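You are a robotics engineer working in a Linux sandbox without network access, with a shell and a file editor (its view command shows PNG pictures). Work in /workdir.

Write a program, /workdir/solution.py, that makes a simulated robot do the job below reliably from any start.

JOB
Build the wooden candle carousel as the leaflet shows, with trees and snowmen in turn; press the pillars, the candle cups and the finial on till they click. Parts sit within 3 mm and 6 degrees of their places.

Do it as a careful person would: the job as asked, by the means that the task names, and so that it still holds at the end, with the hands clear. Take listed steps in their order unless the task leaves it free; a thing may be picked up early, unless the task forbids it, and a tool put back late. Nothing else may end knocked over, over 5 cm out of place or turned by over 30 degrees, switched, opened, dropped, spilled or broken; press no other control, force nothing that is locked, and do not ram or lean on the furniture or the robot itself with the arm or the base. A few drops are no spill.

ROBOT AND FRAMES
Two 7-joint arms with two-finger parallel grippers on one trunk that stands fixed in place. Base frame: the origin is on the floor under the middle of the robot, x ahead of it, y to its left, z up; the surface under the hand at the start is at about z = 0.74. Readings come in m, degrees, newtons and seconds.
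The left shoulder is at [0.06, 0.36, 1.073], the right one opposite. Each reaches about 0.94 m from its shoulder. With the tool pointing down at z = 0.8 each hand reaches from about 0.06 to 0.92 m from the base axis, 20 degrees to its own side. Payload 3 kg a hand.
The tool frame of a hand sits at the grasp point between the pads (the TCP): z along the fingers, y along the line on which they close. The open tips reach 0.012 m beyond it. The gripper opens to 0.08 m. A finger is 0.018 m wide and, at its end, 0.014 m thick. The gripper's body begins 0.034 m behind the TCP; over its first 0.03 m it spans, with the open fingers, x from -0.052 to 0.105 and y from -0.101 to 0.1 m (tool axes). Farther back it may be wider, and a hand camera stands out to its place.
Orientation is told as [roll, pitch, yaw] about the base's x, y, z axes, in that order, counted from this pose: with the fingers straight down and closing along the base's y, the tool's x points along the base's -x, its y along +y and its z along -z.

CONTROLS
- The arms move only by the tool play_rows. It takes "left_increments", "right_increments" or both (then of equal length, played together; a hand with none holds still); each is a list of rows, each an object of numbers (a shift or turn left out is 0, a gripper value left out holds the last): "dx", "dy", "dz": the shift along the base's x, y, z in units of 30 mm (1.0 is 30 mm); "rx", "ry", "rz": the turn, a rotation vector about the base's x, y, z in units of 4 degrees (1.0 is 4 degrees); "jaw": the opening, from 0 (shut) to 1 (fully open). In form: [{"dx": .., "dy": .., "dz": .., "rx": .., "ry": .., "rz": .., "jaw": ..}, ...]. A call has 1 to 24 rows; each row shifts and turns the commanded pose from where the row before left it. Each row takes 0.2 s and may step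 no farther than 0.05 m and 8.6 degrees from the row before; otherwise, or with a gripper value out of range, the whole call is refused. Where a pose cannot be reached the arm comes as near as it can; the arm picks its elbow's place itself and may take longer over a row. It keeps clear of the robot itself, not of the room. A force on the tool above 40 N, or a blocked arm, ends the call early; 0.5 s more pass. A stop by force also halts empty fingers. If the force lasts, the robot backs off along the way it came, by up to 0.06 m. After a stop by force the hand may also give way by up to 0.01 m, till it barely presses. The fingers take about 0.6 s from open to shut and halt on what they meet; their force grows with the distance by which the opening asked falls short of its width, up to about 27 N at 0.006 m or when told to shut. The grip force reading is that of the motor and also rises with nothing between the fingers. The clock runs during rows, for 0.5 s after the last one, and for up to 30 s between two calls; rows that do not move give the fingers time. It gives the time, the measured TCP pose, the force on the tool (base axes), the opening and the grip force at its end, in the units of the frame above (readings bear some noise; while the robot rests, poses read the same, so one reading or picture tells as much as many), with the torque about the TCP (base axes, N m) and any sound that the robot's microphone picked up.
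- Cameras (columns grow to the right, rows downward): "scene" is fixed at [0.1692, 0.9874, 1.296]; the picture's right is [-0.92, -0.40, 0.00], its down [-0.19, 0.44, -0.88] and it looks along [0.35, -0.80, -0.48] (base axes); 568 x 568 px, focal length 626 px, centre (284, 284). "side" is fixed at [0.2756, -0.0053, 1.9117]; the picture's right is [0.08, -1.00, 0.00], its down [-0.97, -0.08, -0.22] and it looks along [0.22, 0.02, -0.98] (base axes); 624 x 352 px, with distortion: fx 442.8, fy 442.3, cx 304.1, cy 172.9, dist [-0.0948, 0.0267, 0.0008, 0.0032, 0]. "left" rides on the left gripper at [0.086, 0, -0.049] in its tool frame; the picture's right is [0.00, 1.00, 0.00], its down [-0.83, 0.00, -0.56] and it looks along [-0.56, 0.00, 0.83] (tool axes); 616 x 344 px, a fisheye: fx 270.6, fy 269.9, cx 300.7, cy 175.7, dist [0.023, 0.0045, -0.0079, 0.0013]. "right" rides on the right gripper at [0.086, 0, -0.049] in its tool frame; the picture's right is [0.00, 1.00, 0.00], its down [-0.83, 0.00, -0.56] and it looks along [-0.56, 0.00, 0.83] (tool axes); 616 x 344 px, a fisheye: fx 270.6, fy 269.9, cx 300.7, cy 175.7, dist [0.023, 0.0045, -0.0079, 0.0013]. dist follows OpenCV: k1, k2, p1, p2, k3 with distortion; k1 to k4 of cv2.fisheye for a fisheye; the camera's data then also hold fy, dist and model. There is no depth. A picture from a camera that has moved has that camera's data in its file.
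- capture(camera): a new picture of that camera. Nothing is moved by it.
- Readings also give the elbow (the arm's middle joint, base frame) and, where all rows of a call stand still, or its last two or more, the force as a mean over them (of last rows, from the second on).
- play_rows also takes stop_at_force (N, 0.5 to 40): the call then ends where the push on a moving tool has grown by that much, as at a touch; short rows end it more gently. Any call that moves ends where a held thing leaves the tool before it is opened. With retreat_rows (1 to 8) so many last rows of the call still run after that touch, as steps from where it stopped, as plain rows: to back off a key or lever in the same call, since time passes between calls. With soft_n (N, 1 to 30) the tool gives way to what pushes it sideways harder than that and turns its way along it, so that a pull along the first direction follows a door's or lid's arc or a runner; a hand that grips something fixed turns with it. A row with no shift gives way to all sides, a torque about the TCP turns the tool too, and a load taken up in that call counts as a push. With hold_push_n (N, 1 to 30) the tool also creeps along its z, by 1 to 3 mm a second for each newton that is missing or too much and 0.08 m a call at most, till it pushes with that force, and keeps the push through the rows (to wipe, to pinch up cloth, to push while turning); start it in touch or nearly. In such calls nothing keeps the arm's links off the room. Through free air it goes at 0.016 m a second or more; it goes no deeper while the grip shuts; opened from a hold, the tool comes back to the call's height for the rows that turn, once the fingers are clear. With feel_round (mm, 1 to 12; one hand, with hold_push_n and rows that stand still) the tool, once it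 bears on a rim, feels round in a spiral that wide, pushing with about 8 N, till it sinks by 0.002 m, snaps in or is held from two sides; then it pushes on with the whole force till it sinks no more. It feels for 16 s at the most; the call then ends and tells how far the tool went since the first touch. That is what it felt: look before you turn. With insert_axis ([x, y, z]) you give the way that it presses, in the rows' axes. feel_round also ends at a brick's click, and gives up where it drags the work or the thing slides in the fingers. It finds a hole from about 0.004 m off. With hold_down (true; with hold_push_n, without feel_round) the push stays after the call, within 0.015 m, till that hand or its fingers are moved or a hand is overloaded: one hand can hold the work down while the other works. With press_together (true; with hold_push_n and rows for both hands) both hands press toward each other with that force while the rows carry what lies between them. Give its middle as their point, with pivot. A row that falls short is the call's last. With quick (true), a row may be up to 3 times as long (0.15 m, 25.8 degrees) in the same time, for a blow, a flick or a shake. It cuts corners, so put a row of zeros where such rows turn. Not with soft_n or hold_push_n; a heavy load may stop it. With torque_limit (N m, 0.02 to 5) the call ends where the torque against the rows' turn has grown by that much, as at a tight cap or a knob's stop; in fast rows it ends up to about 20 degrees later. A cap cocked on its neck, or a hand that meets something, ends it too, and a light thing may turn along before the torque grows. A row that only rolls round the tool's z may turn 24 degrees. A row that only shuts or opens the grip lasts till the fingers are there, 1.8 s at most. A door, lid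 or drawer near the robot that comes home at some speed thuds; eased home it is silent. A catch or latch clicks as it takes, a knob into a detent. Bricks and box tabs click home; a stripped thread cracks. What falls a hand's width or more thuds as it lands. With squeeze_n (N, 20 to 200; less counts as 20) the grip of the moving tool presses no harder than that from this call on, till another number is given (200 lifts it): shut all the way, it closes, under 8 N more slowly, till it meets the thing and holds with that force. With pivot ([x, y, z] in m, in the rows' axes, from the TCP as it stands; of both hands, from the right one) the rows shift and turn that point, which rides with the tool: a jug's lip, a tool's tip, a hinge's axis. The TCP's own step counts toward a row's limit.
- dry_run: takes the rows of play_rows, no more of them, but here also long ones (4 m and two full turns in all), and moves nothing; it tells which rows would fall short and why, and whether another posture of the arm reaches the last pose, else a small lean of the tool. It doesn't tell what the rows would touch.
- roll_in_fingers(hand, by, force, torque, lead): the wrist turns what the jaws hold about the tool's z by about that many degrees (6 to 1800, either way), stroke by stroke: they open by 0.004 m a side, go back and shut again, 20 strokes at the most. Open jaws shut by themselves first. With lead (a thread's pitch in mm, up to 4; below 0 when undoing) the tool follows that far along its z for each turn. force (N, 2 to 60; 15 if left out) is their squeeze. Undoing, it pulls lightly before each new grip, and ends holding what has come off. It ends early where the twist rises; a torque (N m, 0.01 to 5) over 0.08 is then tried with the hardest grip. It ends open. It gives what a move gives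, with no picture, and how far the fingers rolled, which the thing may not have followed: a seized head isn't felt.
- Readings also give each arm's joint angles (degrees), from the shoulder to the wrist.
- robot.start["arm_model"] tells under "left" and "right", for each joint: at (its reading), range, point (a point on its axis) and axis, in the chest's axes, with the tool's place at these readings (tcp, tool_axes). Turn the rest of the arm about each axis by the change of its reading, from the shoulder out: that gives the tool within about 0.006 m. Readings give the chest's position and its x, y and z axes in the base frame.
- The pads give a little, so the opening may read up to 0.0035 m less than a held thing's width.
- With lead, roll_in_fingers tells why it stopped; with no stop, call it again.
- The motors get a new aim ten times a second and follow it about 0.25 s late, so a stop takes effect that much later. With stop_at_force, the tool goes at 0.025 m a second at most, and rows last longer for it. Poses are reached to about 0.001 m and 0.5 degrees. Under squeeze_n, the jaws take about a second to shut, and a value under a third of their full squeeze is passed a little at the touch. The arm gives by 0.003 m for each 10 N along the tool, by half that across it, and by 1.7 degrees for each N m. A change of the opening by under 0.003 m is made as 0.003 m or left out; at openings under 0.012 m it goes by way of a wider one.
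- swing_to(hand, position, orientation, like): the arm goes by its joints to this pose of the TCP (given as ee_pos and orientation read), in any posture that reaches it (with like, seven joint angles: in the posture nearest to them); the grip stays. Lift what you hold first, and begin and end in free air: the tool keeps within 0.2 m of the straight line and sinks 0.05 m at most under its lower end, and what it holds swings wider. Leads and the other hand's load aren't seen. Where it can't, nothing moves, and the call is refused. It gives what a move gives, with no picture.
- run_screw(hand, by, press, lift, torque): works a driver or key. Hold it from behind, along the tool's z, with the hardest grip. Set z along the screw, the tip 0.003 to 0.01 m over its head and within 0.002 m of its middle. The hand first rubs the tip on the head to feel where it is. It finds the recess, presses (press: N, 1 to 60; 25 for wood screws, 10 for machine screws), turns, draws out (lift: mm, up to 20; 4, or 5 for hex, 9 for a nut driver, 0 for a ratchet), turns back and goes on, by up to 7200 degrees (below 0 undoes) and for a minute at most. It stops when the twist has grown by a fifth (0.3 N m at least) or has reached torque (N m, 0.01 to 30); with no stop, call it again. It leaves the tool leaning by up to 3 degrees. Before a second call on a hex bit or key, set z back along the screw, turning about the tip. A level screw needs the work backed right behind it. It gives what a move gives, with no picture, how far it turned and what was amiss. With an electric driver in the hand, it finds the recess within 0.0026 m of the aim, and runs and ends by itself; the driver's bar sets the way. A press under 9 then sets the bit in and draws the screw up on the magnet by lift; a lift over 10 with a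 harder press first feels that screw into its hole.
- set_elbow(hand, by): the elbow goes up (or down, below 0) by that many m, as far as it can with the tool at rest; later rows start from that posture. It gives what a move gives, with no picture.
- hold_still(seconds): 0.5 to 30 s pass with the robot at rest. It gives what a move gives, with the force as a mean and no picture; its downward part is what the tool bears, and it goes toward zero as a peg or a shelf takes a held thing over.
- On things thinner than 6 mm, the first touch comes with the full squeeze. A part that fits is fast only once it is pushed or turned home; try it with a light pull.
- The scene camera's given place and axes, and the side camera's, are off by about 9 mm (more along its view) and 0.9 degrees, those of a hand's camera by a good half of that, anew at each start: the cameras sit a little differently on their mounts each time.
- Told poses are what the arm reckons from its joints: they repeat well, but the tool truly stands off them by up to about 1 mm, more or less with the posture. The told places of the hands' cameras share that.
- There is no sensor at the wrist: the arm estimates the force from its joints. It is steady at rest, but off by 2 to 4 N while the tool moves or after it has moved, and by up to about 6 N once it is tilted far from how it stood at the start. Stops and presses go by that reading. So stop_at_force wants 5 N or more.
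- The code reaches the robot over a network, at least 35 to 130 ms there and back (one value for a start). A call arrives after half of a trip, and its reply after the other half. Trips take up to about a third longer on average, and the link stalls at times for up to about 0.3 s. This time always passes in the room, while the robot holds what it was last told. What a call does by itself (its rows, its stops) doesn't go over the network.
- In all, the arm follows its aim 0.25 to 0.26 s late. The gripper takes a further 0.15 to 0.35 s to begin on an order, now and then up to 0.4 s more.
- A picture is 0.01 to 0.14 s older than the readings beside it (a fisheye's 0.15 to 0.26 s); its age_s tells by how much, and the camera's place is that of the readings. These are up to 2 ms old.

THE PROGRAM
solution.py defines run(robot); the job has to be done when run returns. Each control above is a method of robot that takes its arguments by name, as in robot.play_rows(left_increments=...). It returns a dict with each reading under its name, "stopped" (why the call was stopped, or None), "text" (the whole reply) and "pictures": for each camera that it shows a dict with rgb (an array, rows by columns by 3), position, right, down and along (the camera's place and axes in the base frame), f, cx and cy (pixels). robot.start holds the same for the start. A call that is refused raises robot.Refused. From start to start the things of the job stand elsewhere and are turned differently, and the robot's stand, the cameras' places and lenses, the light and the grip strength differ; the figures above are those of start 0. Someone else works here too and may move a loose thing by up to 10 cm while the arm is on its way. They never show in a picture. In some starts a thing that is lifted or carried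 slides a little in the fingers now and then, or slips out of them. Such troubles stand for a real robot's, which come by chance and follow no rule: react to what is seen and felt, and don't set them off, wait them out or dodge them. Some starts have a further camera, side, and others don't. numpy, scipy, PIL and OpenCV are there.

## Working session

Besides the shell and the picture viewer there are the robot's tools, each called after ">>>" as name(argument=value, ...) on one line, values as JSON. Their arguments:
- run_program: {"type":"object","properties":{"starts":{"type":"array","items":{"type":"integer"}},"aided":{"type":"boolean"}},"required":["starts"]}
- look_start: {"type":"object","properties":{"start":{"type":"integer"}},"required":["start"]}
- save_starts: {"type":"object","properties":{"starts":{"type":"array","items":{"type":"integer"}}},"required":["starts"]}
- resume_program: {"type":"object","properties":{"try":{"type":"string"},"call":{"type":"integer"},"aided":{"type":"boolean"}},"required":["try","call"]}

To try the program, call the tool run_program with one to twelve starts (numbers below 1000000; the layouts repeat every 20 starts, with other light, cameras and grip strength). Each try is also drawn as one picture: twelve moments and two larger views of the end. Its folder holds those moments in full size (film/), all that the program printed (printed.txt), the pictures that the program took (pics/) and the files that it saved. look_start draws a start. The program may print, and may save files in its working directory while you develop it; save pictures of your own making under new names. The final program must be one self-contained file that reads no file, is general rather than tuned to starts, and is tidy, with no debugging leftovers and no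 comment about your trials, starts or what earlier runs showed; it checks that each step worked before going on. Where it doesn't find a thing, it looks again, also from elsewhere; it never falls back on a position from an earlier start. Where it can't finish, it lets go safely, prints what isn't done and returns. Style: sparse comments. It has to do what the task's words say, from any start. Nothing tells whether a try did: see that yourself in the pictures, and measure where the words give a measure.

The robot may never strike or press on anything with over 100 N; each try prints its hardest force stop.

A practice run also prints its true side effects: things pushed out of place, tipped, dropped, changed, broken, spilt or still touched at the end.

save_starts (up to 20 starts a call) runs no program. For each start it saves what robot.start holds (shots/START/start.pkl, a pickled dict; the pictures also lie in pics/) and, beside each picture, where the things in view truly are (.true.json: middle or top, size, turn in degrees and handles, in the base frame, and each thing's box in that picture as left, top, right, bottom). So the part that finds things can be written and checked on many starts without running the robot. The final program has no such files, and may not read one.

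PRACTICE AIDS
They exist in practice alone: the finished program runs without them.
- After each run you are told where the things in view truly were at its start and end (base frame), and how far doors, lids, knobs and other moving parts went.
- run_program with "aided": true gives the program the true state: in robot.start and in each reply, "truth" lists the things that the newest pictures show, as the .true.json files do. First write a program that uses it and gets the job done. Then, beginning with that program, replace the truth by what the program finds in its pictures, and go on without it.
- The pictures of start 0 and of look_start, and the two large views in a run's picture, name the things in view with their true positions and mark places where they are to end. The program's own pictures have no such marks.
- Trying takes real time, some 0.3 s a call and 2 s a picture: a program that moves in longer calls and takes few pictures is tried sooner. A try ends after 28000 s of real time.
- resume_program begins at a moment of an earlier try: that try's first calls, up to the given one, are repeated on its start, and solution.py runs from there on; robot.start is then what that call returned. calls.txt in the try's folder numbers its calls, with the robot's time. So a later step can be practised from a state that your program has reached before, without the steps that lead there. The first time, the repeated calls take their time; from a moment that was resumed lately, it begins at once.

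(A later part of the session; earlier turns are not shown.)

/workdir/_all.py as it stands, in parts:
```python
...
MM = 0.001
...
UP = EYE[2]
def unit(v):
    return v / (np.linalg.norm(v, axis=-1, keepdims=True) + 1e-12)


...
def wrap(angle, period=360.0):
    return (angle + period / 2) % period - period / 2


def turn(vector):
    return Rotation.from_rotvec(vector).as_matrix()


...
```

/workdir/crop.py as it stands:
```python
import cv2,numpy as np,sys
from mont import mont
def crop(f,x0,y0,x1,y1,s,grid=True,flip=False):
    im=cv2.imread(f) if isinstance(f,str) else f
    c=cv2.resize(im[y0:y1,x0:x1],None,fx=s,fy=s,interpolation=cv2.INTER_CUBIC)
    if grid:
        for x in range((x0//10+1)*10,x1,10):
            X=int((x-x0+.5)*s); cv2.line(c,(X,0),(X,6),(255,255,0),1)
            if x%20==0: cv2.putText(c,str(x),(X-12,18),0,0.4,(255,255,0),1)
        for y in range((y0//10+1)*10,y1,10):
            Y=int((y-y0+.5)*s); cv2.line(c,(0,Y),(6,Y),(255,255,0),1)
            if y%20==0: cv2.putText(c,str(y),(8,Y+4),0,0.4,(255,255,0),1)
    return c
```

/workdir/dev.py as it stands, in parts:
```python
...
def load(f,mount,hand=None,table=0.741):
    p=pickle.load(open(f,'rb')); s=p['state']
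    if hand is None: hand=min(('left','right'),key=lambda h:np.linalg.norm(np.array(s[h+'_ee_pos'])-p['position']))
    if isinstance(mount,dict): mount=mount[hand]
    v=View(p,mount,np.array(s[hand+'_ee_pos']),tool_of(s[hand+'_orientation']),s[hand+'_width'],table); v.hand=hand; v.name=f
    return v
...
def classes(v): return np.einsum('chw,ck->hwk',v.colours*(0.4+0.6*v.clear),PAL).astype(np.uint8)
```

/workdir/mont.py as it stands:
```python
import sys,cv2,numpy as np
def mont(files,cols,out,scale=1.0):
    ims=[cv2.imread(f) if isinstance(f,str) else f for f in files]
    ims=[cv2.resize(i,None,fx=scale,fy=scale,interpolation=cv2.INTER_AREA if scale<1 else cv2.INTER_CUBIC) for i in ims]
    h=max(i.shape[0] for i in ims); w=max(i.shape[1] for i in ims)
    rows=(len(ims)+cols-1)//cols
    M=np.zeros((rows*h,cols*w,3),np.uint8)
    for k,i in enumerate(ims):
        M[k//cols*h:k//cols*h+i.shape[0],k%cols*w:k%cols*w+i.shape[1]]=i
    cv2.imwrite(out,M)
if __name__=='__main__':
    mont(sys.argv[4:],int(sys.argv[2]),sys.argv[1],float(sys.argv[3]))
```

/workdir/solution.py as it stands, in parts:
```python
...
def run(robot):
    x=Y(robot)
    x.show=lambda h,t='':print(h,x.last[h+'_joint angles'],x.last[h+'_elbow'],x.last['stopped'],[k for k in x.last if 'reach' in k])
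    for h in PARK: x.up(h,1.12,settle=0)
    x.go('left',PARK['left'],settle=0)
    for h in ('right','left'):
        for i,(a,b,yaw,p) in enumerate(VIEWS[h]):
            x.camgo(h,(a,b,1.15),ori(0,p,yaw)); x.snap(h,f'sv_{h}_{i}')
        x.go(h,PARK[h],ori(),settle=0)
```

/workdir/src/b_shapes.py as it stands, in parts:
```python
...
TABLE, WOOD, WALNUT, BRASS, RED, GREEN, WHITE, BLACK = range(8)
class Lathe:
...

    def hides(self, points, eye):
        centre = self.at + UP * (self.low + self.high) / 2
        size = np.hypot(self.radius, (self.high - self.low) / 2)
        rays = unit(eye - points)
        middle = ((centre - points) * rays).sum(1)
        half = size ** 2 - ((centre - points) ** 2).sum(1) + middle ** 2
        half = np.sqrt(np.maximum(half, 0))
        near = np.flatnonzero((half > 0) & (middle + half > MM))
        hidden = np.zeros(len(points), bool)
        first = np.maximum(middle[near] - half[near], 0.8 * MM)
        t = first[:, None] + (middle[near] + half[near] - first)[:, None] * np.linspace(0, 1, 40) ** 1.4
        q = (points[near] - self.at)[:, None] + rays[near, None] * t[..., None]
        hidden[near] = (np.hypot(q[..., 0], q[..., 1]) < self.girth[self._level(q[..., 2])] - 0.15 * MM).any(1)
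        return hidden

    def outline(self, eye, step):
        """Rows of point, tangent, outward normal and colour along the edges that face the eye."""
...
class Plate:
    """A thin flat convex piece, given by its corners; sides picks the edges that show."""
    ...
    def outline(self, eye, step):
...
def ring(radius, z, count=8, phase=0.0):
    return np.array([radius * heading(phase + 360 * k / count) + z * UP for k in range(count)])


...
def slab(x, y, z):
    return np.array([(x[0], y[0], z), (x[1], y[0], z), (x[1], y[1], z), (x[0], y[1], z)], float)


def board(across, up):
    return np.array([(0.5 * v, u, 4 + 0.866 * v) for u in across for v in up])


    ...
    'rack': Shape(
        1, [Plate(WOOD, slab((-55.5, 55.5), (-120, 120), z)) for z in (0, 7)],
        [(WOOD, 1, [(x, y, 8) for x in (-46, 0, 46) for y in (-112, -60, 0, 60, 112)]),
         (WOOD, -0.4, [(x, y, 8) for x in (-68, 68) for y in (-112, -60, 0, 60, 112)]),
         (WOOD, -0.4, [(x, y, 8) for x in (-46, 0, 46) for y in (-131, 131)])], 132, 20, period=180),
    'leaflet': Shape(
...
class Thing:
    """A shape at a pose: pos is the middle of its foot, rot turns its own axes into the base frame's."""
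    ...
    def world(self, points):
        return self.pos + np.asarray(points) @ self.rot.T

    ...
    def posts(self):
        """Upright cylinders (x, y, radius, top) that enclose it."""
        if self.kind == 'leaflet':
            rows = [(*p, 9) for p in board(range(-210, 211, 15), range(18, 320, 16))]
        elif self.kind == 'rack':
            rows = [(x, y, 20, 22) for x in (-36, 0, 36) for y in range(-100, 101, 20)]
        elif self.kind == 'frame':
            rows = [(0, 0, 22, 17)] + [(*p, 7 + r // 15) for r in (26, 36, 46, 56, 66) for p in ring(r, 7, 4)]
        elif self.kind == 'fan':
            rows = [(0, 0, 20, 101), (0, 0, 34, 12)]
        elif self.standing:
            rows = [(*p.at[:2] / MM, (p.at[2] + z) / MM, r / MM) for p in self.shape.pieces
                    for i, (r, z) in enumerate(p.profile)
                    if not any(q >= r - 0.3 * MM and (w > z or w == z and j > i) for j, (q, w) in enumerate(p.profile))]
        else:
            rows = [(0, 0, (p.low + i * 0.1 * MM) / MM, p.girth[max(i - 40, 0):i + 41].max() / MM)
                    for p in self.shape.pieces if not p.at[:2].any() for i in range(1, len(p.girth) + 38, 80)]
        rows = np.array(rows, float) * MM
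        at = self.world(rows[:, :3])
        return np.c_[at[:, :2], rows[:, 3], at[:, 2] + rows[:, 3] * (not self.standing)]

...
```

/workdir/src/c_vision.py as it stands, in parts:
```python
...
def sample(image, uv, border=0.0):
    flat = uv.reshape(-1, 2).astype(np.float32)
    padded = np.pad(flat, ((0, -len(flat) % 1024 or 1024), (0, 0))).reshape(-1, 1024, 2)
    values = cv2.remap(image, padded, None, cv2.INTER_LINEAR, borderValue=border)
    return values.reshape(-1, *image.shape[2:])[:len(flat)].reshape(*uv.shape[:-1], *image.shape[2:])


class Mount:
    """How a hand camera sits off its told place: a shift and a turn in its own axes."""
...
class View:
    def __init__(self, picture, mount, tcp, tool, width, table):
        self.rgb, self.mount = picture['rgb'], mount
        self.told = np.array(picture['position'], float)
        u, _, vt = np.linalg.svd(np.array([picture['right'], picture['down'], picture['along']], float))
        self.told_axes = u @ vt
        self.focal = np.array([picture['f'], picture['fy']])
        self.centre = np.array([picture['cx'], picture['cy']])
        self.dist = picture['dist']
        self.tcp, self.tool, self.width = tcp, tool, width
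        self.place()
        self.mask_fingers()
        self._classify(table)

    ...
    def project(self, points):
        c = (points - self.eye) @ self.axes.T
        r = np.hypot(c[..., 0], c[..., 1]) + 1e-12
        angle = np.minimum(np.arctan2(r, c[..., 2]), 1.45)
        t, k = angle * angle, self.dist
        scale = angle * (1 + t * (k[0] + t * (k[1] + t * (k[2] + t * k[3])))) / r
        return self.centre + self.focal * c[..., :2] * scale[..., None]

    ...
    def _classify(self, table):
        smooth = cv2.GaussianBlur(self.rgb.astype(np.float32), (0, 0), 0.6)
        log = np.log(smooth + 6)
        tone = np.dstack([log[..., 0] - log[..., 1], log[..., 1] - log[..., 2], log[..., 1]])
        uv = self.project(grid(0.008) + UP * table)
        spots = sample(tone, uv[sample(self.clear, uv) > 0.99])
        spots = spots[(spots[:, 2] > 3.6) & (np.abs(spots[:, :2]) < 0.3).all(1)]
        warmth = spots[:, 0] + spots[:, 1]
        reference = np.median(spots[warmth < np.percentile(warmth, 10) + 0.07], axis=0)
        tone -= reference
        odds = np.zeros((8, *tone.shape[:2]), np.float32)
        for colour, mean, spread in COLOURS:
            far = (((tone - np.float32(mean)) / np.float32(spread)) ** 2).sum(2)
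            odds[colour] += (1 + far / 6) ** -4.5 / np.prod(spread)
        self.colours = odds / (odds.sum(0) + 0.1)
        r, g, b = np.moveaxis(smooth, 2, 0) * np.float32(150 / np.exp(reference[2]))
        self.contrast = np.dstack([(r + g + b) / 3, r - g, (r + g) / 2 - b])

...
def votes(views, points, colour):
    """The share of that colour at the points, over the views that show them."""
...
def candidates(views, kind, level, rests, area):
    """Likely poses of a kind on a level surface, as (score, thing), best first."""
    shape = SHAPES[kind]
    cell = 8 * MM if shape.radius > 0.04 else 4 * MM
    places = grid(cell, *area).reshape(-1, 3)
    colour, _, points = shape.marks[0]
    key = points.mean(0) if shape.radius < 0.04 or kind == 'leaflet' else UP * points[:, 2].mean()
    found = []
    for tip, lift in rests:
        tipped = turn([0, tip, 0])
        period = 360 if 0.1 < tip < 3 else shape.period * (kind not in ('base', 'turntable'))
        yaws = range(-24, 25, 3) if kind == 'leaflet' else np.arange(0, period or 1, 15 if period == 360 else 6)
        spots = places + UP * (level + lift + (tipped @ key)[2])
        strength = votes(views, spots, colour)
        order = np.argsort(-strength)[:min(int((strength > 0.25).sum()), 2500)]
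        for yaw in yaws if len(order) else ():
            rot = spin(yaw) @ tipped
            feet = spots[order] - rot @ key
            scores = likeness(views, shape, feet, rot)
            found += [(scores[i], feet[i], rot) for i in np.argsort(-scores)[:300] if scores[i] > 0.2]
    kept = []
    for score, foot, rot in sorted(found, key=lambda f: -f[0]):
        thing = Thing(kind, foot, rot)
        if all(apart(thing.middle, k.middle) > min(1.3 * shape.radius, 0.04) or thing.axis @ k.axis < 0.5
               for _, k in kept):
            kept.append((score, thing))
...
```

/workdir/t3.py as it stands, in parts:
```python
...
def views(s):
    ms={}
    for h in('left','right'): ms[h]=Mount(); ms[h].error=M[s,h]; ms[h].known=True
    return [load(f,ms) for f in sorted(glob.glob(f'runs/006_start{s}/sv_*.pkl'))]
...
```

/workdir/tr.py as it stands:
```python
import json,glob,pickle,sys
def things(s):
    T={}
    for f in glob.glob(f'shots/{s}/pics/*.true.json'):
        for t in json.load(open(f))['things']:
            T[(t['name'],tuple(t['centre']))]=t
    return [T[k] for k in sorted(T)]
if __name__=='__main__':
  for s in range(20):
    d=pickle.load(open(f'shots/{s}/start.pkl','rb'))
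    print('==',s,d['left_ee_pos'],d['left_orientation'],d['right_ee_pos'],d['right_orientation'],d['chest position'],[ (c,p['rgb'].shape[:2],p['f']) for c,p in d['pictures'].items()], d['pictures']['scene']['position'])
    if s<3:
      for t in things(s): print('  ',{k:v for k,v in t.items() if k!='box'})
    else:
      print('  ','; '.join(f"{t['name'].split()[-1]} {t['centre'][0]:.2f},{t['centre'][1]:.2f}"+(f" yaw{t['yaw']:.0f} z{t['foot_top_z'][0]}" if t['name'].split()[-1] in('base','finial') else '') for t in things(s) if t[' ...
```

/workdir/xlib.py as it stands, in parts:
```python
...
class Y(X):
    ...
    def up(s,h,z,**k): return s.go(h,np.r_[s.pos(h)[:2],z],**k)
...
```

```bash
cd /workdir; python3 - <<'E'
p='src/c_vision.py'; s=open(p).read()
s=s.replace("        self.colours = odds /","        odds[WHITE] += 1e6 * (smooth.min(2) > 238) * (reference[2] < 5.42)\n        self.colours = odds /")
open(p,'w').write(s)
E
python3 t7.py 102 104 105 106 107 108 109 | tail -n +11 | cut -c1-110
```

```text
== 102
base  0.61/0.77(1) 3.8s
leaflet  0.41/0.24 | 0.25/0.25 1.6s
rack  0.69/0.62 | 0.46/0.07 1.3s
fan  0.85/0.77(1) 1.5s
turntable  0.90/0.76(0) 0.4s
frame  0.92/0.83(1) 1.0s
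candle  0.99/0.80(1) 0.98/0.80(1) 0.99/0.79(1) 0.99/0.77(1) | 0.00/0.00 0.5s
pillar  0.76/0.77 0.79/0.71(1) 0.74/0.72(1) 0.69/0.68 | -0.03/0.19 0.8s
cup  0.96/0.77(2) 0.92/0.72 0.88/0.73(1) 0.88/0.67 0.4s
tree  0.99/0.71(1) 0.99/0.71(2) 0.6s
snowman  1.04/0.64(1) 1.02/0.59(1) | 0.80/0.24 1.1s
finial  0.98/0.93 | 0.98/0.55 0.7s
== 104
base  0.66/0.86(1) 3.8s
leaflet  0.94/0.92 1.6s
rack  0.70/0.67 | 0.48/0.07 1.4s
fan  0.96/0.95(1) 1.8s
turntable  0.94/0.85(1) 0.4s
frame  0.88/0.87(0) 0.5s
candle  0.99/0.85(1) 0.98/0.83(0) 0.99/0.82(1) 0.98/0.80(1) | 0.00/0.00 0.4s
pillar  0.76/0.77(1) 0.73/0.80 0.67/0.74(1) 0.67/0.72 | -0.05/0.16 0.8s
cup  0.93/0.77 0.94/0.76 0.95/0.73(1) 0.81/0.73(1) 0.3s
tree  0.98/0.75(1) 0.98/0.74(2) 0.6s
snowman  0.94/0.61(1) 0.91/0.63(1) | 0.80/0.27 1.1s
finial  0.98/0.97 | 0.98/0.63 0.7s
== 105
base  0.69/0.72(1) 3.8s
leaflet  0.89/0.79 1.8s
rack  0.68/0.46 | 0.49/0.08 1.5s
fan  0.95/0.91(1) 1.8s
turntable  0.94/0.74(0) 0.5s
frame  0.90/0.85(1) 1.1s
candle  0.97/0.66(2) 0.98/0.66(2) 0.98/0.61(3) 0.98/0.59(2) | 0.00/0.00 0.5s
pillar  0.76/0.62(3) 0.70/0.61 0.71/0.60(3) 0.64/0.56 | -0.00/0.11 1.0s
cup  0.94/0.63 0.94/0.60(3) 0.95/0.58 0.86/0.60(1) 0.4s
tree  0.98/0.48(3) 0.98/0.45(3) 0.7s
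snowman  0.95/0.43(3) 0.87/0.37(2) | 0.82/0.17 1.2s
finial  0.98/0.85 | 0.98/0.61 0.9s
== 106
base  0.64/0.84(1) 4.3s
leaflet  0.94/0.91 1.9s
rack  0.61/0.46 | 0.48/0.08 1.6s
fan  0.95/0.94(1) 2.0s
turntable  0.96/0.83(1) 0.5s
frame  0.93/0.86(0) 0.9s
candle  0.98/0.85(1) 0.98/0.79(0) 0.98/0.79(0) 0.98/0.74(0) | 0.00/0.00 0.5s
pillar  0.75/0.76(1) 0.76/0.70 0.66/0.66(1) 0.65/0.66 | 0.02/0.12 1.0s
cup  0.98/0.76 0.96/0.73(0) 0.95/0.74 0.95/0.73(1) 0.4s
tree  0.98/0.71(1) 0.98/0.64(1) | 0.24/0.03(19) 0.6s
snowman  1.10/0.68(1) 1.02/0.60(1) | 0.97/0.16 1.3s
finial  0.98/0.94 | 0.98/0.62 0.9s
== 107
base  0.68/0.87(1) 4.5s
leaflet  0.94/0.95 1.9s
rack  0.72/0.65 | 0.45/0.10 1.6s
fan  0.95/0.93(1) 2.1s
turntable  0.93/0.88(2) 0.5s
frame  0.93/0.89(1) 0.9s
candle  0.99/0.87(1) 0.98/0.85(1) 0.99/0.84(1) 0.99/0.82(1) | 0.00/0.00 0.5s
pillar  0.81/0.79(2) 0.76/0.76 0.72/0.71(1) 0.66/0.72 | -0.04/0.17 1.0s
cup  0.96/0.77(1) 0.96/0.75(1) 0.92/0.75 0.81/0.77 0.4s
tree  0.98/0.74(2) 0.98/0.72(1) | 0.29/0.04 1.0s
snowman  1.11/0.79(1) 0.96/0.63(1) | 0.81/0.27 1.3s
finial  0.98/0.97 | 0.98/0.56 0.8s
== 108
base  0.75/0.67(0) 4.3s
leaflet  0.88/0.63 2.0s
rack  0.78/0.41 | 0.46/0.08 1.7s
fan  0.92/0.84(1) 2.0s
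turntable  0.89/0.66(0) 0.5s
frame  0.87/0.79(0) 1.0s
candle  0.36/0.79(2) 0.35/0.77(2) 0.39/0.70(3) 0.32/0.12(10) | 0.00/0.00 0.5s
pillar  0.64/0.81 0.65/0.74 0.58/0.70(3) 0.53/0.70(3) | 0.07/0.16 0.9s
cup  0.96/0.59(3) 0.91/0.61(2) 0.83/0.56 0.77/0.59 0.4s
tree  0.97/0.76(4) 0.98/0.65(2) | 0.39/0.09(18) 0.8s
snowman  0.95/0.54(2) 0.88/0.49(2) | 0.81/0.35 1.2s
finial  0.97/0.70 | 0.96/0.52 0.8s
== 109
base  0.72/0.88(1) 4.3s
leaflet  0.90/0.88 1.9s
rack  0.67/0.41 | 0.49/0.08 1.7s
fan  0.94/0.93(1) 1.9s
turntable  0.91/0.86(2) 0.5s
frame  0.88/0.84(2) 1.1s
candle  0.72/0.85(1) 0.72/0.79(0) 0.63/0.82(1) 0.60/0.79(0) | 0.00/0.00 0.5s
pillar  0.72/0.79 0.69/0.76(1) 0.70/0.74 0.66/0.70(1) | -0.04/0.06 0.9s
cup  0.96/0.75(0) 0.97/0.73 0.97/0.71 0.83/0.78(1) 0.4s
tree  0.98/0.76(0) 0.98/0.71(0) | 0.33/0.07 0.7s
snowman  0.97/0.62(1) 0.95/0.60(0) | 0.78/0.22 1.2s
finial  0.98/0.95 | 0.98/0.72 0.8s
```

View /workdir/v/s102.jpg

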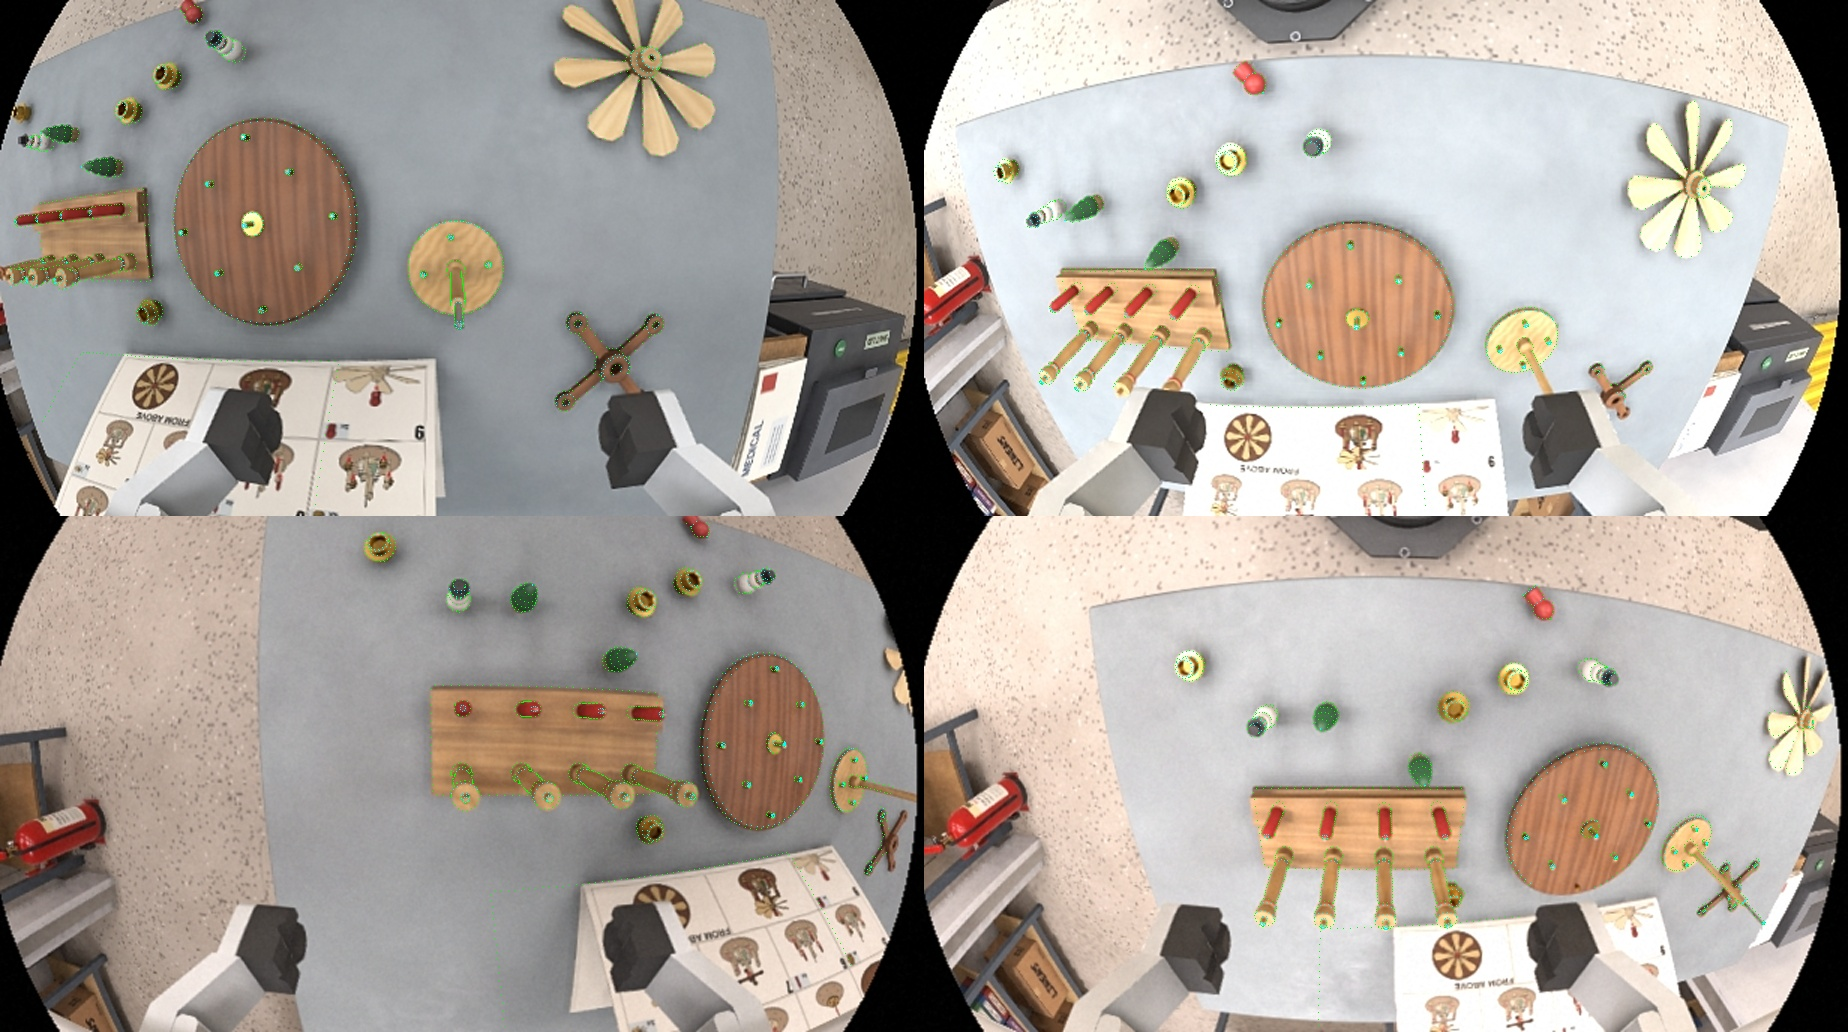

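```bash
cd /workdir; python3 - <<'E'
from dev import *
import t3
vs=t3.views(102)
mont([classes(v) for v in vs],4,'v/a.jpg',0.75)
for v in vs: 
    uv=v.project(np.array([[0.765,0.05,0.752],[0.765,0.3,0.752],[0.72,0.3,0.741],[0.5,0.3,0.741],[0.5,-0.1,0.741]]))
    print(sample(v.rgb,uv).tolist())
E
```

```text
[[253, 252, 245], [53, 50, 48], [57, 54, 50], [195, 201, 205], [202, 209, 213]]
[[255, 255, 251], [204, 182, 153], [171, 175, 178], [211, 219, 223], [205, 214, 216]]
[[204, 195, 186], [165, 146, 119], [131, 135, 139], [159, 164, 169], [156, 161, 166]]
[[209, 201, 192], [199, 180, 152], [152, 156, 160], [170, 176, 180], [0, 0, 0]]
[[255, 255, 255], [255, 247, 212], [214, 219, 224], [227, 235, 241], [215, 223, 227]]
[[209, 162, 110], [210, 187, 160], [165, 163, 163], [180, 180, 180], [163, 162, 162]]
[[255, 255, 246], [243, 214, 177], [191, 188, 187], [217, 216, 216], [193, 191, 192]]
[[195, 184, 173], [188, 163, 135], [142, 140, 140], [158, 156, 157], [149, 149, 148]]
[[204, 190, 178], [0, 0, 0], [0, 0, 0], [0, 0, 0], [160, 159, 160]]
[[255, 245, 231], [253, 229, 193], [196, 191, 191], [205, 204, 203], [205, 205, 206]]
```

View /workdir/v/a.jpg

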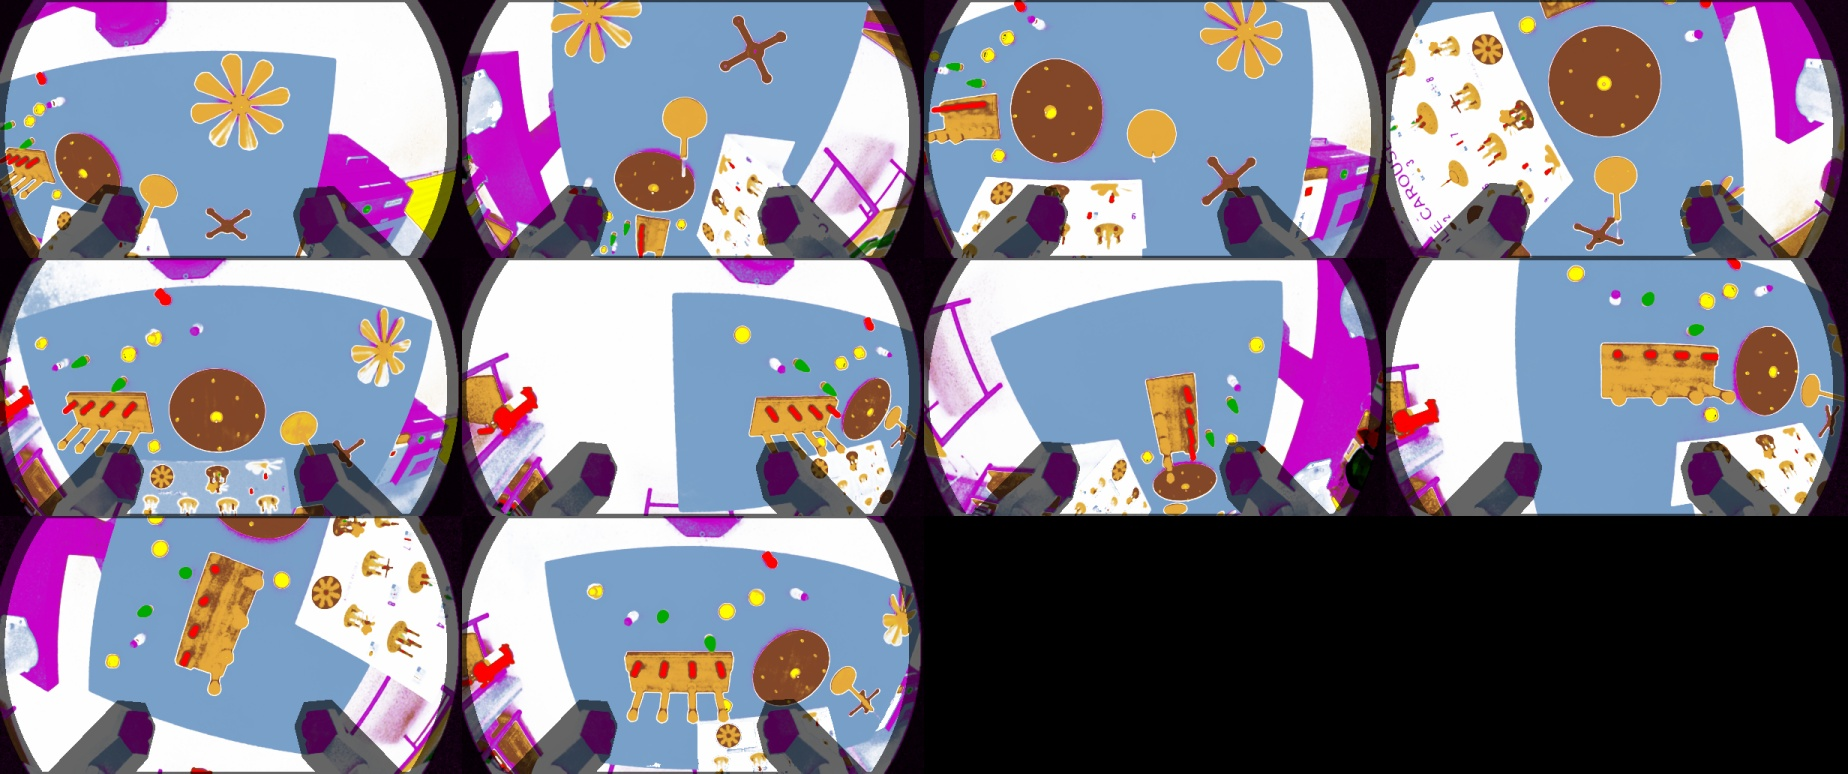

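```bash
cd /workdir; python3 - <<'E'
p='src/c_vision.py'; s=open(p).read()
s=s.replace("(smooth.min(2) > 238) * (reference[2] < 5.42)","(smooth.min(2) > 246) * (reference[2] < 5.52)")
s=s.replace('''        strength = votes(views, spots, colour)
        order = np.argsort(-strength)[:min(int((strength > 0.25).sum()), 2500)]
''','''        strength = votes(views, spots, colour)
        if kind == 'leaflet':
            strength *= votes(views, spots - (0.025, 0, 0.01), TABLE)
        order = np.argsort(-strength)[:min(int((strength > 0.25).sum()), 2500)]
''')
s=s.replace("    key = points.mean(0) if shape.radius < 0.04 or kind == 'leaflet' else UP * points[:, 2].mean()\n","    key = points.mean(0)\n")
open(p,'w').write(s)
p='src/b_shapes.py'; s=open(p).read()
s=s.replace('''        1, [Plate(WOOD, slab((-55.5, 55.5), (-120, 120), z)) for z in (0, 7)],''','''        1, [Plate(WOOD, slab((-55.5, 55.5), (-120, 120), z)) for z in (0, 7)]
        + [Plate(WOOD, slab((-49.5, -14), (-120, 120), 19))],''')
s=s.replace("132, 20, period=180)","132, 20, period=360)")
s=s.replace('''            rows = [(*p, 9) for p in board(range(-210, 211, 15), range(18, 320, 16))]''','''            rows = [(*p, 6) for p in board(range(-208, 209, 8), range(10, 314, 8))]''')
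s=s.replace('''            rows = [(x, y, 20, 22) for x in (-36, 0, 36) for y in range(-100, 101, 20)]''','''            rows = [(x, y, 20, 20) for x in (-37, -12, 12, 37) for y in range(-104, 105, 16)]''')
open(p,'w').write(s)
E
cat > src/d_arm.py <<'E'
# ---------------------------------------------------------------- the arms
# A pose is (x, y, z, roll, pitch, yaw) of the TCP; a pitch below 0 leans the hand to its camera's side.

CAMERA, CAMERA_LOOKS = np.array([0.086, 0, -0.049]), np.array([-0.563, 0, 0.826])
MARGINS = (2, 4, 7, 11, 16)
TRAVEL_HEIGHT = 1.1


class Trouble(Exception):
    """A step did not go as it should."""


def tool_axes(poses):
    return Rotation.from_euler('xyz', np.asarray(poses)[..., 3:], degrees=True).as_matrix() * (-1, 1, -1)


def raised(pose, by):
    return np.asarray(pose) + (0, 0, by, 0, 0, 0)


def at_height(pose, z):
    return raised(pose, z - pose[2])


def camera_pose(eye, yaw, pitch):
    pose = np.array([*eye, 0, pitch, yaw], float)
    pose[:3] -= tool_axes(pose) @ CAMERA
    return pose


def shell(low, high, step=6):
    """Points on the faces of the block between two four-sided ends."""
    low, high = np.array(low, float), np.array(high, float)
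    counts = [int(np.linalg.norm(d) / step) + 2 for d in (low[1] - low[0], low[3] - low[0], high[0] - low[0])]
    u, v, w = np.array(list(itertools.product(*(np.linspace(0, 1, n) for n in counts)))).T
    keep = (u % 1 == 0) | (v % 1 == 0) | (w % 1 == 0)
    blend = np.c_[(1 - u) * (1 - v), u * (1 - v), u * v, (1 - u) * v]
    return (blend @ low * (1 - w[:, None]) + blend @ high * w[:, None])[keep] * MM


def globe(centre, radius, count):
    z = 1 - (2 * np.arange(count) + 1) / count
    a = 2.399963 * np.arange(count)
    return (np.array(centre) + radius * np.c_[np.sqrt(1 - z * z) * np.cos(a), np.sqrt(1 - z * z) * np.sin(a), z]) * MM


FINGER_POINTS = np.vstack([shell(slab((-9, 9), (0, 14), 12), slab((-9, 9), (0, 17), -6)),
                           shell(slab((-9, 9), (4, 17), -6), slab((-10.5, 10.5), (14, 30), -34))])
BODY_POINTS = np.vstack([
    shell(slab((-20, 20), (-101, 101), -34), slab((-21, 21), (-101, 101), -100), 7),
    shell(slab((-20, 20), (-30, 30), -50), slab((-32, 32), (-25, 25), -100), 8),
    shell(slab((-52, -28), (-16, 16), -46), slab((-52, -28), (-16, 16), -80)),
    shell([(92, -12, -52), (108, -12, -70), (108, 12, -70), (92, 12, -52)],
          [(71, -12, -64), (89, -12, -84), (89, 12, -84), (71, 12, -64)]),
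    shell(slab((20, 86), (-10, 10), -62), slab((20, 86), (-10, 10), -90), 8),
    np.vstack([ring(r, z, 44) for r, z in ((38, -100), (45, -103), (48, -112), (50, -122), (50, -134), (50, -148))]) * MM,
    globe((0, 62, -130), 28, 120)])
WRIST_POINTS = globe((0, 0, 0), 53, 70)


def finger_points(width):
    points = FINGER_POINTS + (0, width / 2, 0)
    return np.vstack([points, points * (1, -1, 1)])


class Relief:
    """Height maps of the things on the table, grown by each of the margins."""

    LOW, SIZE = np.array([0.0, -0.9]), (1300, 1900)

    def __init__(self, things, table):
        self.table = table
        posts = np.vstack([t.posts() for t in things])
        self.posts = posts[np.argsort(posts[:, 3])]
        self.maps = {}

    def heights(self, points, margin):
        if margin not in self.maps:
            image = np.zeros(self.SIZE, np.uint16)
            for x, y, r, top in (self.posts - (*self.LOW, 0, 0)) / MM:
                cv2.circle(image, (round(y * 4), round(x * 4)), round((r + margin) * 4), 10 * (top + margin), -1, shift=2)
            self.maps[margin] = image.ravel()
        i, j = (np.clip((points[..., k] - self.LOW[k]) / MM + 0.5, 0, self.SIZE[k] - 1).astype(np.int32) for k in (0, 1))
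        return self.maps[margin][i * self.SIZE[1] + j] * np.float32(0.1 * MM)

    def lift(self, points, margin):
        """How far each set of points must rise to keep the margin."""
        return (np.maximum(self.heights(points, margin), self.table + margin * MM) - points[..., 2]).max(-1)

    def room(self, poses, width):
        """The widest margin that the hand keeps at each pose, or 0."""
        axes = tool_axes(poses).transpose(0, 2, 1).astype(np.float32)
        body, fingers = (np.float32(poses[:, None, :3]) + np.float32(p) @ axes for p in (BODY_POINTS, finger_points(width)))
        room = np.zeros(len(poses))
        alive = np.flatnonzero(fingers[..., 2].min(1) > self.table + 0.5 * MM)
        for margin in MARGINS:
            alive = alive[(self.heights(fingers[alive], margin) <= fingers[alive, :, 2]).all(1)]
            alive = alive[self.lift(body[alive], margin) <= 0]
            room[alive] = margin
        return room


class Arm:
    def __init__(self, robot, side):
        self.robot, self.side, self.mount = robot, side, Mount()
        self.sign = 1 if side == 'left' else -1
        self.shoulder = np.array(robot.start['chest position']) + (0.06, 0.36 * self.sign, 0)
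        self.park = np.array([0.42, 0.66 * self.sign, TRAVEL_HEIGHT, 0, 0, 0])
        self.reading, self.held, self.clicked = robot.start, None, False
        self.pose = np.zeros(6)
        self.pose = self.unwind(self.measured[None])[0]

    @property
    def measured(self):
        pose = np.r_[self.reading[self.side + '_ee_pos'], self.reading[self.side + '_orientation']]
        pose[5] = self.pose[5] + wrap(pose[5] - self.pose[5])
        return pose

    @property
    def width(self):
        return self.reading[self.side + '_width']

    def azimuth(self, poses):
        d = poses[:, :3] - 0.207 * tool_axes(poses)[..., 2] - self.shoulder
        return np.degrees(np.arctan2(d[:, 1], d[:, 0]))

    def unwind(self, poses):
        """The same poses, with the yaw counted the way that the last joint can turn."""
        middle = self.azimuth(poses) - 45 * self.sign
        return np.c_[poses[:, :5], middle + wrap(poses[:, 5] - middle)]

    def posture(self, poses):
        """With the elbow up: how far inside its limits the arm is (about mm), and points on wrist and forearm."""
        axes = tool_axes(poses)
        z = axes[..., 2]
        knuckle = poses[:, :3] - 0.207 * z
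        back = -unit((knuckle - self.shoulder) * (1, 1, 0))
        for _ in range(5):
            wrist = knuckle + 0.088 * back
            span = np.linalg.norm(wrist - self.shoulder, axis=1)
            out = (wrist - self.shoulder) / span[:, None]
            dip = np.arccos(np.clip((span ** 2 + 0.393 ** 2 - 0.327 ** 2) / (2 * 0.393 * span), -1, 1)) + 0.211
            forearm = out * np.cos(dip)[:, None] - unit(UP - out * out[:, 2:]) * np.sin(dip)[:, None]
            straight = (forearm * z).sum(1)
            back = unit(back - unit(forearm - z * straight[:, None]) * 3)
            back = unit(back - z * (back * z).sum(1, keepdims=True))
        hinge = np.cross(z, back)
        twist = np.degrees(np.arccos(np.clip((hinge * unit(np.cross(UP, out))).sum(1), -1, 1)))
        roll = poses[:, 5] - self.azimuth(poses)
        roll += wrap(np.degrees(np.arctan2((back * axes[..., 1]).sum(1), (back * axes[..., 0]).sum(1))) - roll)
        ease = np.min([(0.712 - span) / MM, (span - 0.27) / MM, (np.minimum(wrist, knuckle)[:, 0] - 0.2) / MM,
                       2 * (152 - np.abs(roll + 45 * self.sign)), 2 * (100 - twist), 300 * (0.92 - straight)], 0)
        centres = np.stack([knuckle + 0.04 * z, knuckle, knuckle - 0.04 * z]
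                           + [wrist + hinge * side - forearm * d for side in (-0.04, 0.04) for d in (0, 0.09, 0.18)], 1)
        return ease, (centres[:, :, None] + WRIST_POINTS).reshape(len(poses), -1, 3)

    def ease(self, poses, relief):
        ease, wrist = self.posture(poses)
        return np.where(relief.lift(wrist, 11) > 0, -1.0, ease)

    def route(self, start, end, relief, width, held=None):
        """Poses from start to end, each as low as clears everything; None if out of reach."""
        best = None
        between = (start + end) / 2
        across = np.r_[np.cross(unit((end - start)[:3] * (1, 1, 0)), UP), 0, 0, 0]
        local = np.vstack([BODY_POINTS[::2], finger_points(width)[::2]] + ([held.envelope()] if held else []))
        for bow in (0, -0.1, 0.1, -0.2, 0.2):
            corners = np.array([start, between + across * bow, end])
            count = int(np.linalg.norm(np.diff(corners, axis=0) * (1, 1, 0, 0, 0.002, 0.002), axis=1).sum() / 0.012) + 3
            t = np.linspace(0, 1, count)[:, None]
            poses = start + (end - start) * t + across * bow * 4 * t * (1 - t)
            poses[:, 2] = min(start[2], end[2])
            points = poses[:, None, :3] + local @ tool_axes(poses).transpose(0, 2, 1)
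            z = poses[:, 2] + np.maximum(relief.lift(points, 16), relief.lift(self.posture(poses)[1], 16) + 0.01)
            z = np.max([z, np.r_[z[1:], z[-1]], np.r_[z[0], z[:-1]]], 0)
            z[0], z[-1] = max(z[0], start[2]), max(z[-1], end[2])
            poses[:, 2] = np.minimum(np.maximum.accumulate(z), np.maximum.accumulate(z[::-1])[::-1])
            poses = np.vstack([start, poses, end])
            cost = poses[:, 2].mean() + 0.3 * abs(bow)
            if self.posture(poses)[0][1:].min() > -3 and (best is None or cost < best[0]):
                best = cost, poses
            if best is not None and held is None:
                break
        return None if best is None else best[1]

    def rows(self, poses, pace, start=None):
        """Rows along the poses, at about pace (m) a row and gently at both ends."""
        poses = np.vstack([self.pose if start is None else start, poses])
        steps = np.diff(poses, axis=0)
        length = np.r_[0, np.cumsum(np.maximum(np.linalg.norm(steps[:, :3], axis=1) / pace,
                                               np.linalg.norm(steps[:, 3:], axis=1) / min(8, 300 * pace)) + 1e-6)]
        count = int(np.ceil(length[-1]))
        shares = np.ones(count) if count < 3 else np.r_[0.35, 0.7, np.ones(count - 2), 0.7, 0.35]
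        marks = np.r_[0, np.cumsum(shares)] / shares.sum() * length[-1]
        poses = np.stack([np.interp(marks, length, column) for column in poses.T], 1)
        axes = tool_axes(poses)
        turns = Rotation.from_matrix(axes[1:] @ axes[:-1].transpose(0, 2, 1)).as_rotvec(degrees=True)
        values = np.c_[np.diff(poses[:, :3], axis=0) / 0.03, turns / 4]
        return [dict(zip(('dx', 'dy', 'dz', 'rx', 'ry', 'rz'), map(float, v))) for v in values], poses[1:]

    def can_follow(self, poses):
        picks = np.unique(np.linspace(0, len(poses) - 1, 24).round().astype(int))
        poses = np.vstack([self.pose, poses[picks]])
        axes = tool_axes(poses)
        turns = Rotation.from_matrix(axes[1:] @ axes[:-1].transpose(0, 2, 1)).as_rotvec(degrees=True)
        rows = [dict(zip(('dx', 'dy', 'dz', 'rx', 'ry', 'rz'), map(float, v)))
                for v in np.c_[np.diff(poses[:, :3], axis=0) / 0.03, turns / 4]]
        try:
            reply = self.robot.dry_run(**{self.side + '_increments': rows})
        except self.robot.Refused:
            return False
        note('dry', self.side, reply['text'][:300])
        return 'fall short' not in reply['text']

    def play(self, rows, **options):
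        self.reading = self.robot.play_rows(**{self.side + '_increments': rows}, **options)
        self.clicked |= any(word in str(self.reading.get('heard')) for word in ('snap', 'click'))
        short = any('out of reach' in key for key in self.reading)
        return self.reading['stopped'] or ('out of reach' if short else None)

    def follow(self, poses, pace=0.04, jaw=None, settle=0, **options):
        """Moves along the poses; returns why it stopped early, or None."""
        rows, marks = self.rows(np.atleast_2d(poses), pace)
        if jaw is not None:
            rows[0]['jaw'] = min(jaw / 0.08, 1.0)
        rows += [{'dx': 0.0}] * settle
        for first in range(0, len(rows), 24):
            stopped = self.play(rows[first:first + 24], **options)
            self.pose = marks[min(first + 24, len(marks)) - 1]
            if stopped:
                self.pose = self.measured
                return stopped
        return None

    def move(self, poses, pace=0.04, **options):
        stopped = self.follow(poses, pace, **options)
        if stopped:
            raise Trouble(f'the {self.side} arm stopped: {stopped}')
        if self.held and self.width < 0.002:
            raise Trouble(f'the {self.held.kind} slipped out')

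    def jaws(self, width):
        self.play([{'jaw': min(width / 0.08, 1.0)}])

    def look(self, table):
        pose = self.measured
        picture = self.robot.capture(camera=self.side)['pictures'][self.side]
        return View(picture, self.mount, pose[:3], tool_axes(pose), self.width, table)

    def holding(self, pose=None):
        """The held thing where it is in the room."""
        pose = self.measured if pose is None else pose
        axes = tool_axes(pose)
        return Thing(self.held.kind, pose[:3] + axes @ self.held.pos, axes @ self.held.rot)

    def twisted(self):
        joints = self.reading[self.side + '_joint angles']
        return abs(joints[2]) > 60

    def untwist(self):
        """Goes to its parking place, there taking the plain posture with the elbow up."""
        like = [-self.sign * -0 + -41.0, -18.0, 0.0, 131.0, 0.0, 67.0, -41.0]
        try:
            self.reading = self.robot.swing_to(hand=self.side, position=list(raised(self.park, 0.05)[:3]),
                                               orientation=[0.0, 0.0, 0.0], like=like)
        except self.robot.Refused:
            return
        self.pose = self.unwind(self.measured[None])[0]


def in_tool(thing, pose):
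    axes = tool_axes(pose)
    return Thing(thing.kind, (thing.pos - pose[:3]) @ axes, axes.T @ thing.rot)


E
python3 - <<'E'
p='/workdir/src/b_shapes.py'; s=open(p).read()
s=s.replace('''    def hides(self, points, eye):
        hidden = np.zeros(len(points), bool)
        rays, middle''','''    def envelope(self):
        """Points all over it."""
        points = [self.shape.pieces[0].outline(UP, 0.01)[:, :3]]
        for p in self.shape.pieces:
            if isinstance(p, Lathe):
                points += [p.at + ring(r, z, 6 + int(r / 0.002)) for r, z in p.profile]
            else:
                points.append(p.outline(UP, 0.004)[:, :3])
        return self.world(np.vstack(points[1:]))

    def hides(self, points, eye):
        hidden = np.zeros(len(points), bool)
        rays, middle''').replace("        points = [self.shape.pieces[0].outline(UP, 0.01)[:, :3]]\n","        points = []\n").replace("np.vstack(points[1:])","np.vstack(points)")
open(p,'w').write(s)
E
cat > t8.py <<'E'
from dev import *
import _all
print(len(BODY_POINTS),len(FINGER_POINTS))
class Rb: pass
for f in sorted(glob.glob('runs/006_start102/sv_*.pkl'))+sorted(glob.glob('runs/005_start7/[sp][ni]_[go]*.pkl'))[:4]:
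    p=pickle.load(open(f,'rb')); s=p['state']; r=Rb(); r.start=s
    h=min(('left','right'),key=lambda h:np.linalg.norm(np.array(s[h+'_ee_pos'])-p['position']))
    a=Arm(r,h); import inspect
    src=inspect.getsource(Arm.posture).replace('return ease, (centres','return ease,span,twist,roll,np.degrees(np.arccos(straight)),(centres'); import textwrap; ns=dict(_all.__dict__); exec(textwrap.dedent(src),ns)
    o=ns['posture'](a,a.pose[None]); print(h,a.pose[3:],[round(float(x[0]),2) for x in o[:5]],s[h+'_joint angles'])
E
python3 t8.py
```

```text
2226 178
left [ 0.  14.9  0.1] [164.13, 0.43, 6.38, -22.68, 76.91] [-8.5, -17.1, -15.2, 133.0, -10.3, 77.6, -19.1]
left [  0.    5.1 -79.9] [155.37, 0.55, 5.57, -89.86, 66.29] [-0.3, 6.5, -12.5, 107.2, -4.0, 66.2, -91.0]
left [ 0.  25.2 -0.2] [85.52, 0.63, 0.77, -1.72, 97.06] [9.1, 22.6, -13.2, 85.9, 3.2, 97.2, -4.7]
left [ 0.1 15.4 70.2] [66.73, 0.53, 16.5, 73.63, 67.16] [21.4, 3.8, -11.3, 112.6, 17.2, 67.4, 73.1]
left [0.  9.9 0.2] [154.23, 0.42, 3.82, 20.37, 73.32] [31.1, -19.5, -8.8, 135.2, 1.0, 73.2, 22.9]
right [0.1 9.9 0.1] [122.21, 0.39, 0.45, 2.94, 75.02] [3.1, -26.7, -5.5, 141.4, -2.7, 75.1, -0.7]
right [-0.3  5.  80.1] [158.54, 0.54, 5.36, 74.56, 66.95] [10.9, 4.1, -7.7, 109.9, -4.8, 67.0, -75.0]
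right [-0.2 24.9  0. ] [68.95, 0.64, 5.5, -13.06, 98.08] [19.4, 26.0, -7.7, 80.2, 8.2, 98.4, 11.2]
right [  0.   15.1 -70.1] [43.29, 0.58, 16.49, -85.35, 66.55] [31.1, 13.3, -10.1, 100.5, 19.0, 67.2, 83.8]
right [-0.2 10.1  0. ] [149.14, 0.47, 5.82, -32.43, 72.61] [36.5, -9.2, -1.8, 125.1, 5.5, 72.7, 32.7]
right [ 0.  -8.   0.1] [11.72, 0.51, 5.05, -21.7, 28.24] [-126.4, -34.8, 143.7, 114.5, 31.9, 32.6, -2.9]
right [ 0.  -8.6 47.3] [31.81, 0.58, 0.89, 4.16, 35.51] [-102.3, -44.5, 141.0, 97.6, 39.8, 42.9, -26.9]
right [ 0.2 -8.3 47.3] [82.73, 0.59, 0.91, 4.01, 49.89] [-97.1, -34.3, 132.7, 95.2, 31.3, 55.2, -21.5]
right [ 0.1 -8.1 47.3] [40.17, 0.58, 0.96, 4.24, 38.18] [-104.3, -41.1, 143.1, 97.9, 34.6, 43.9, -24.0]
```

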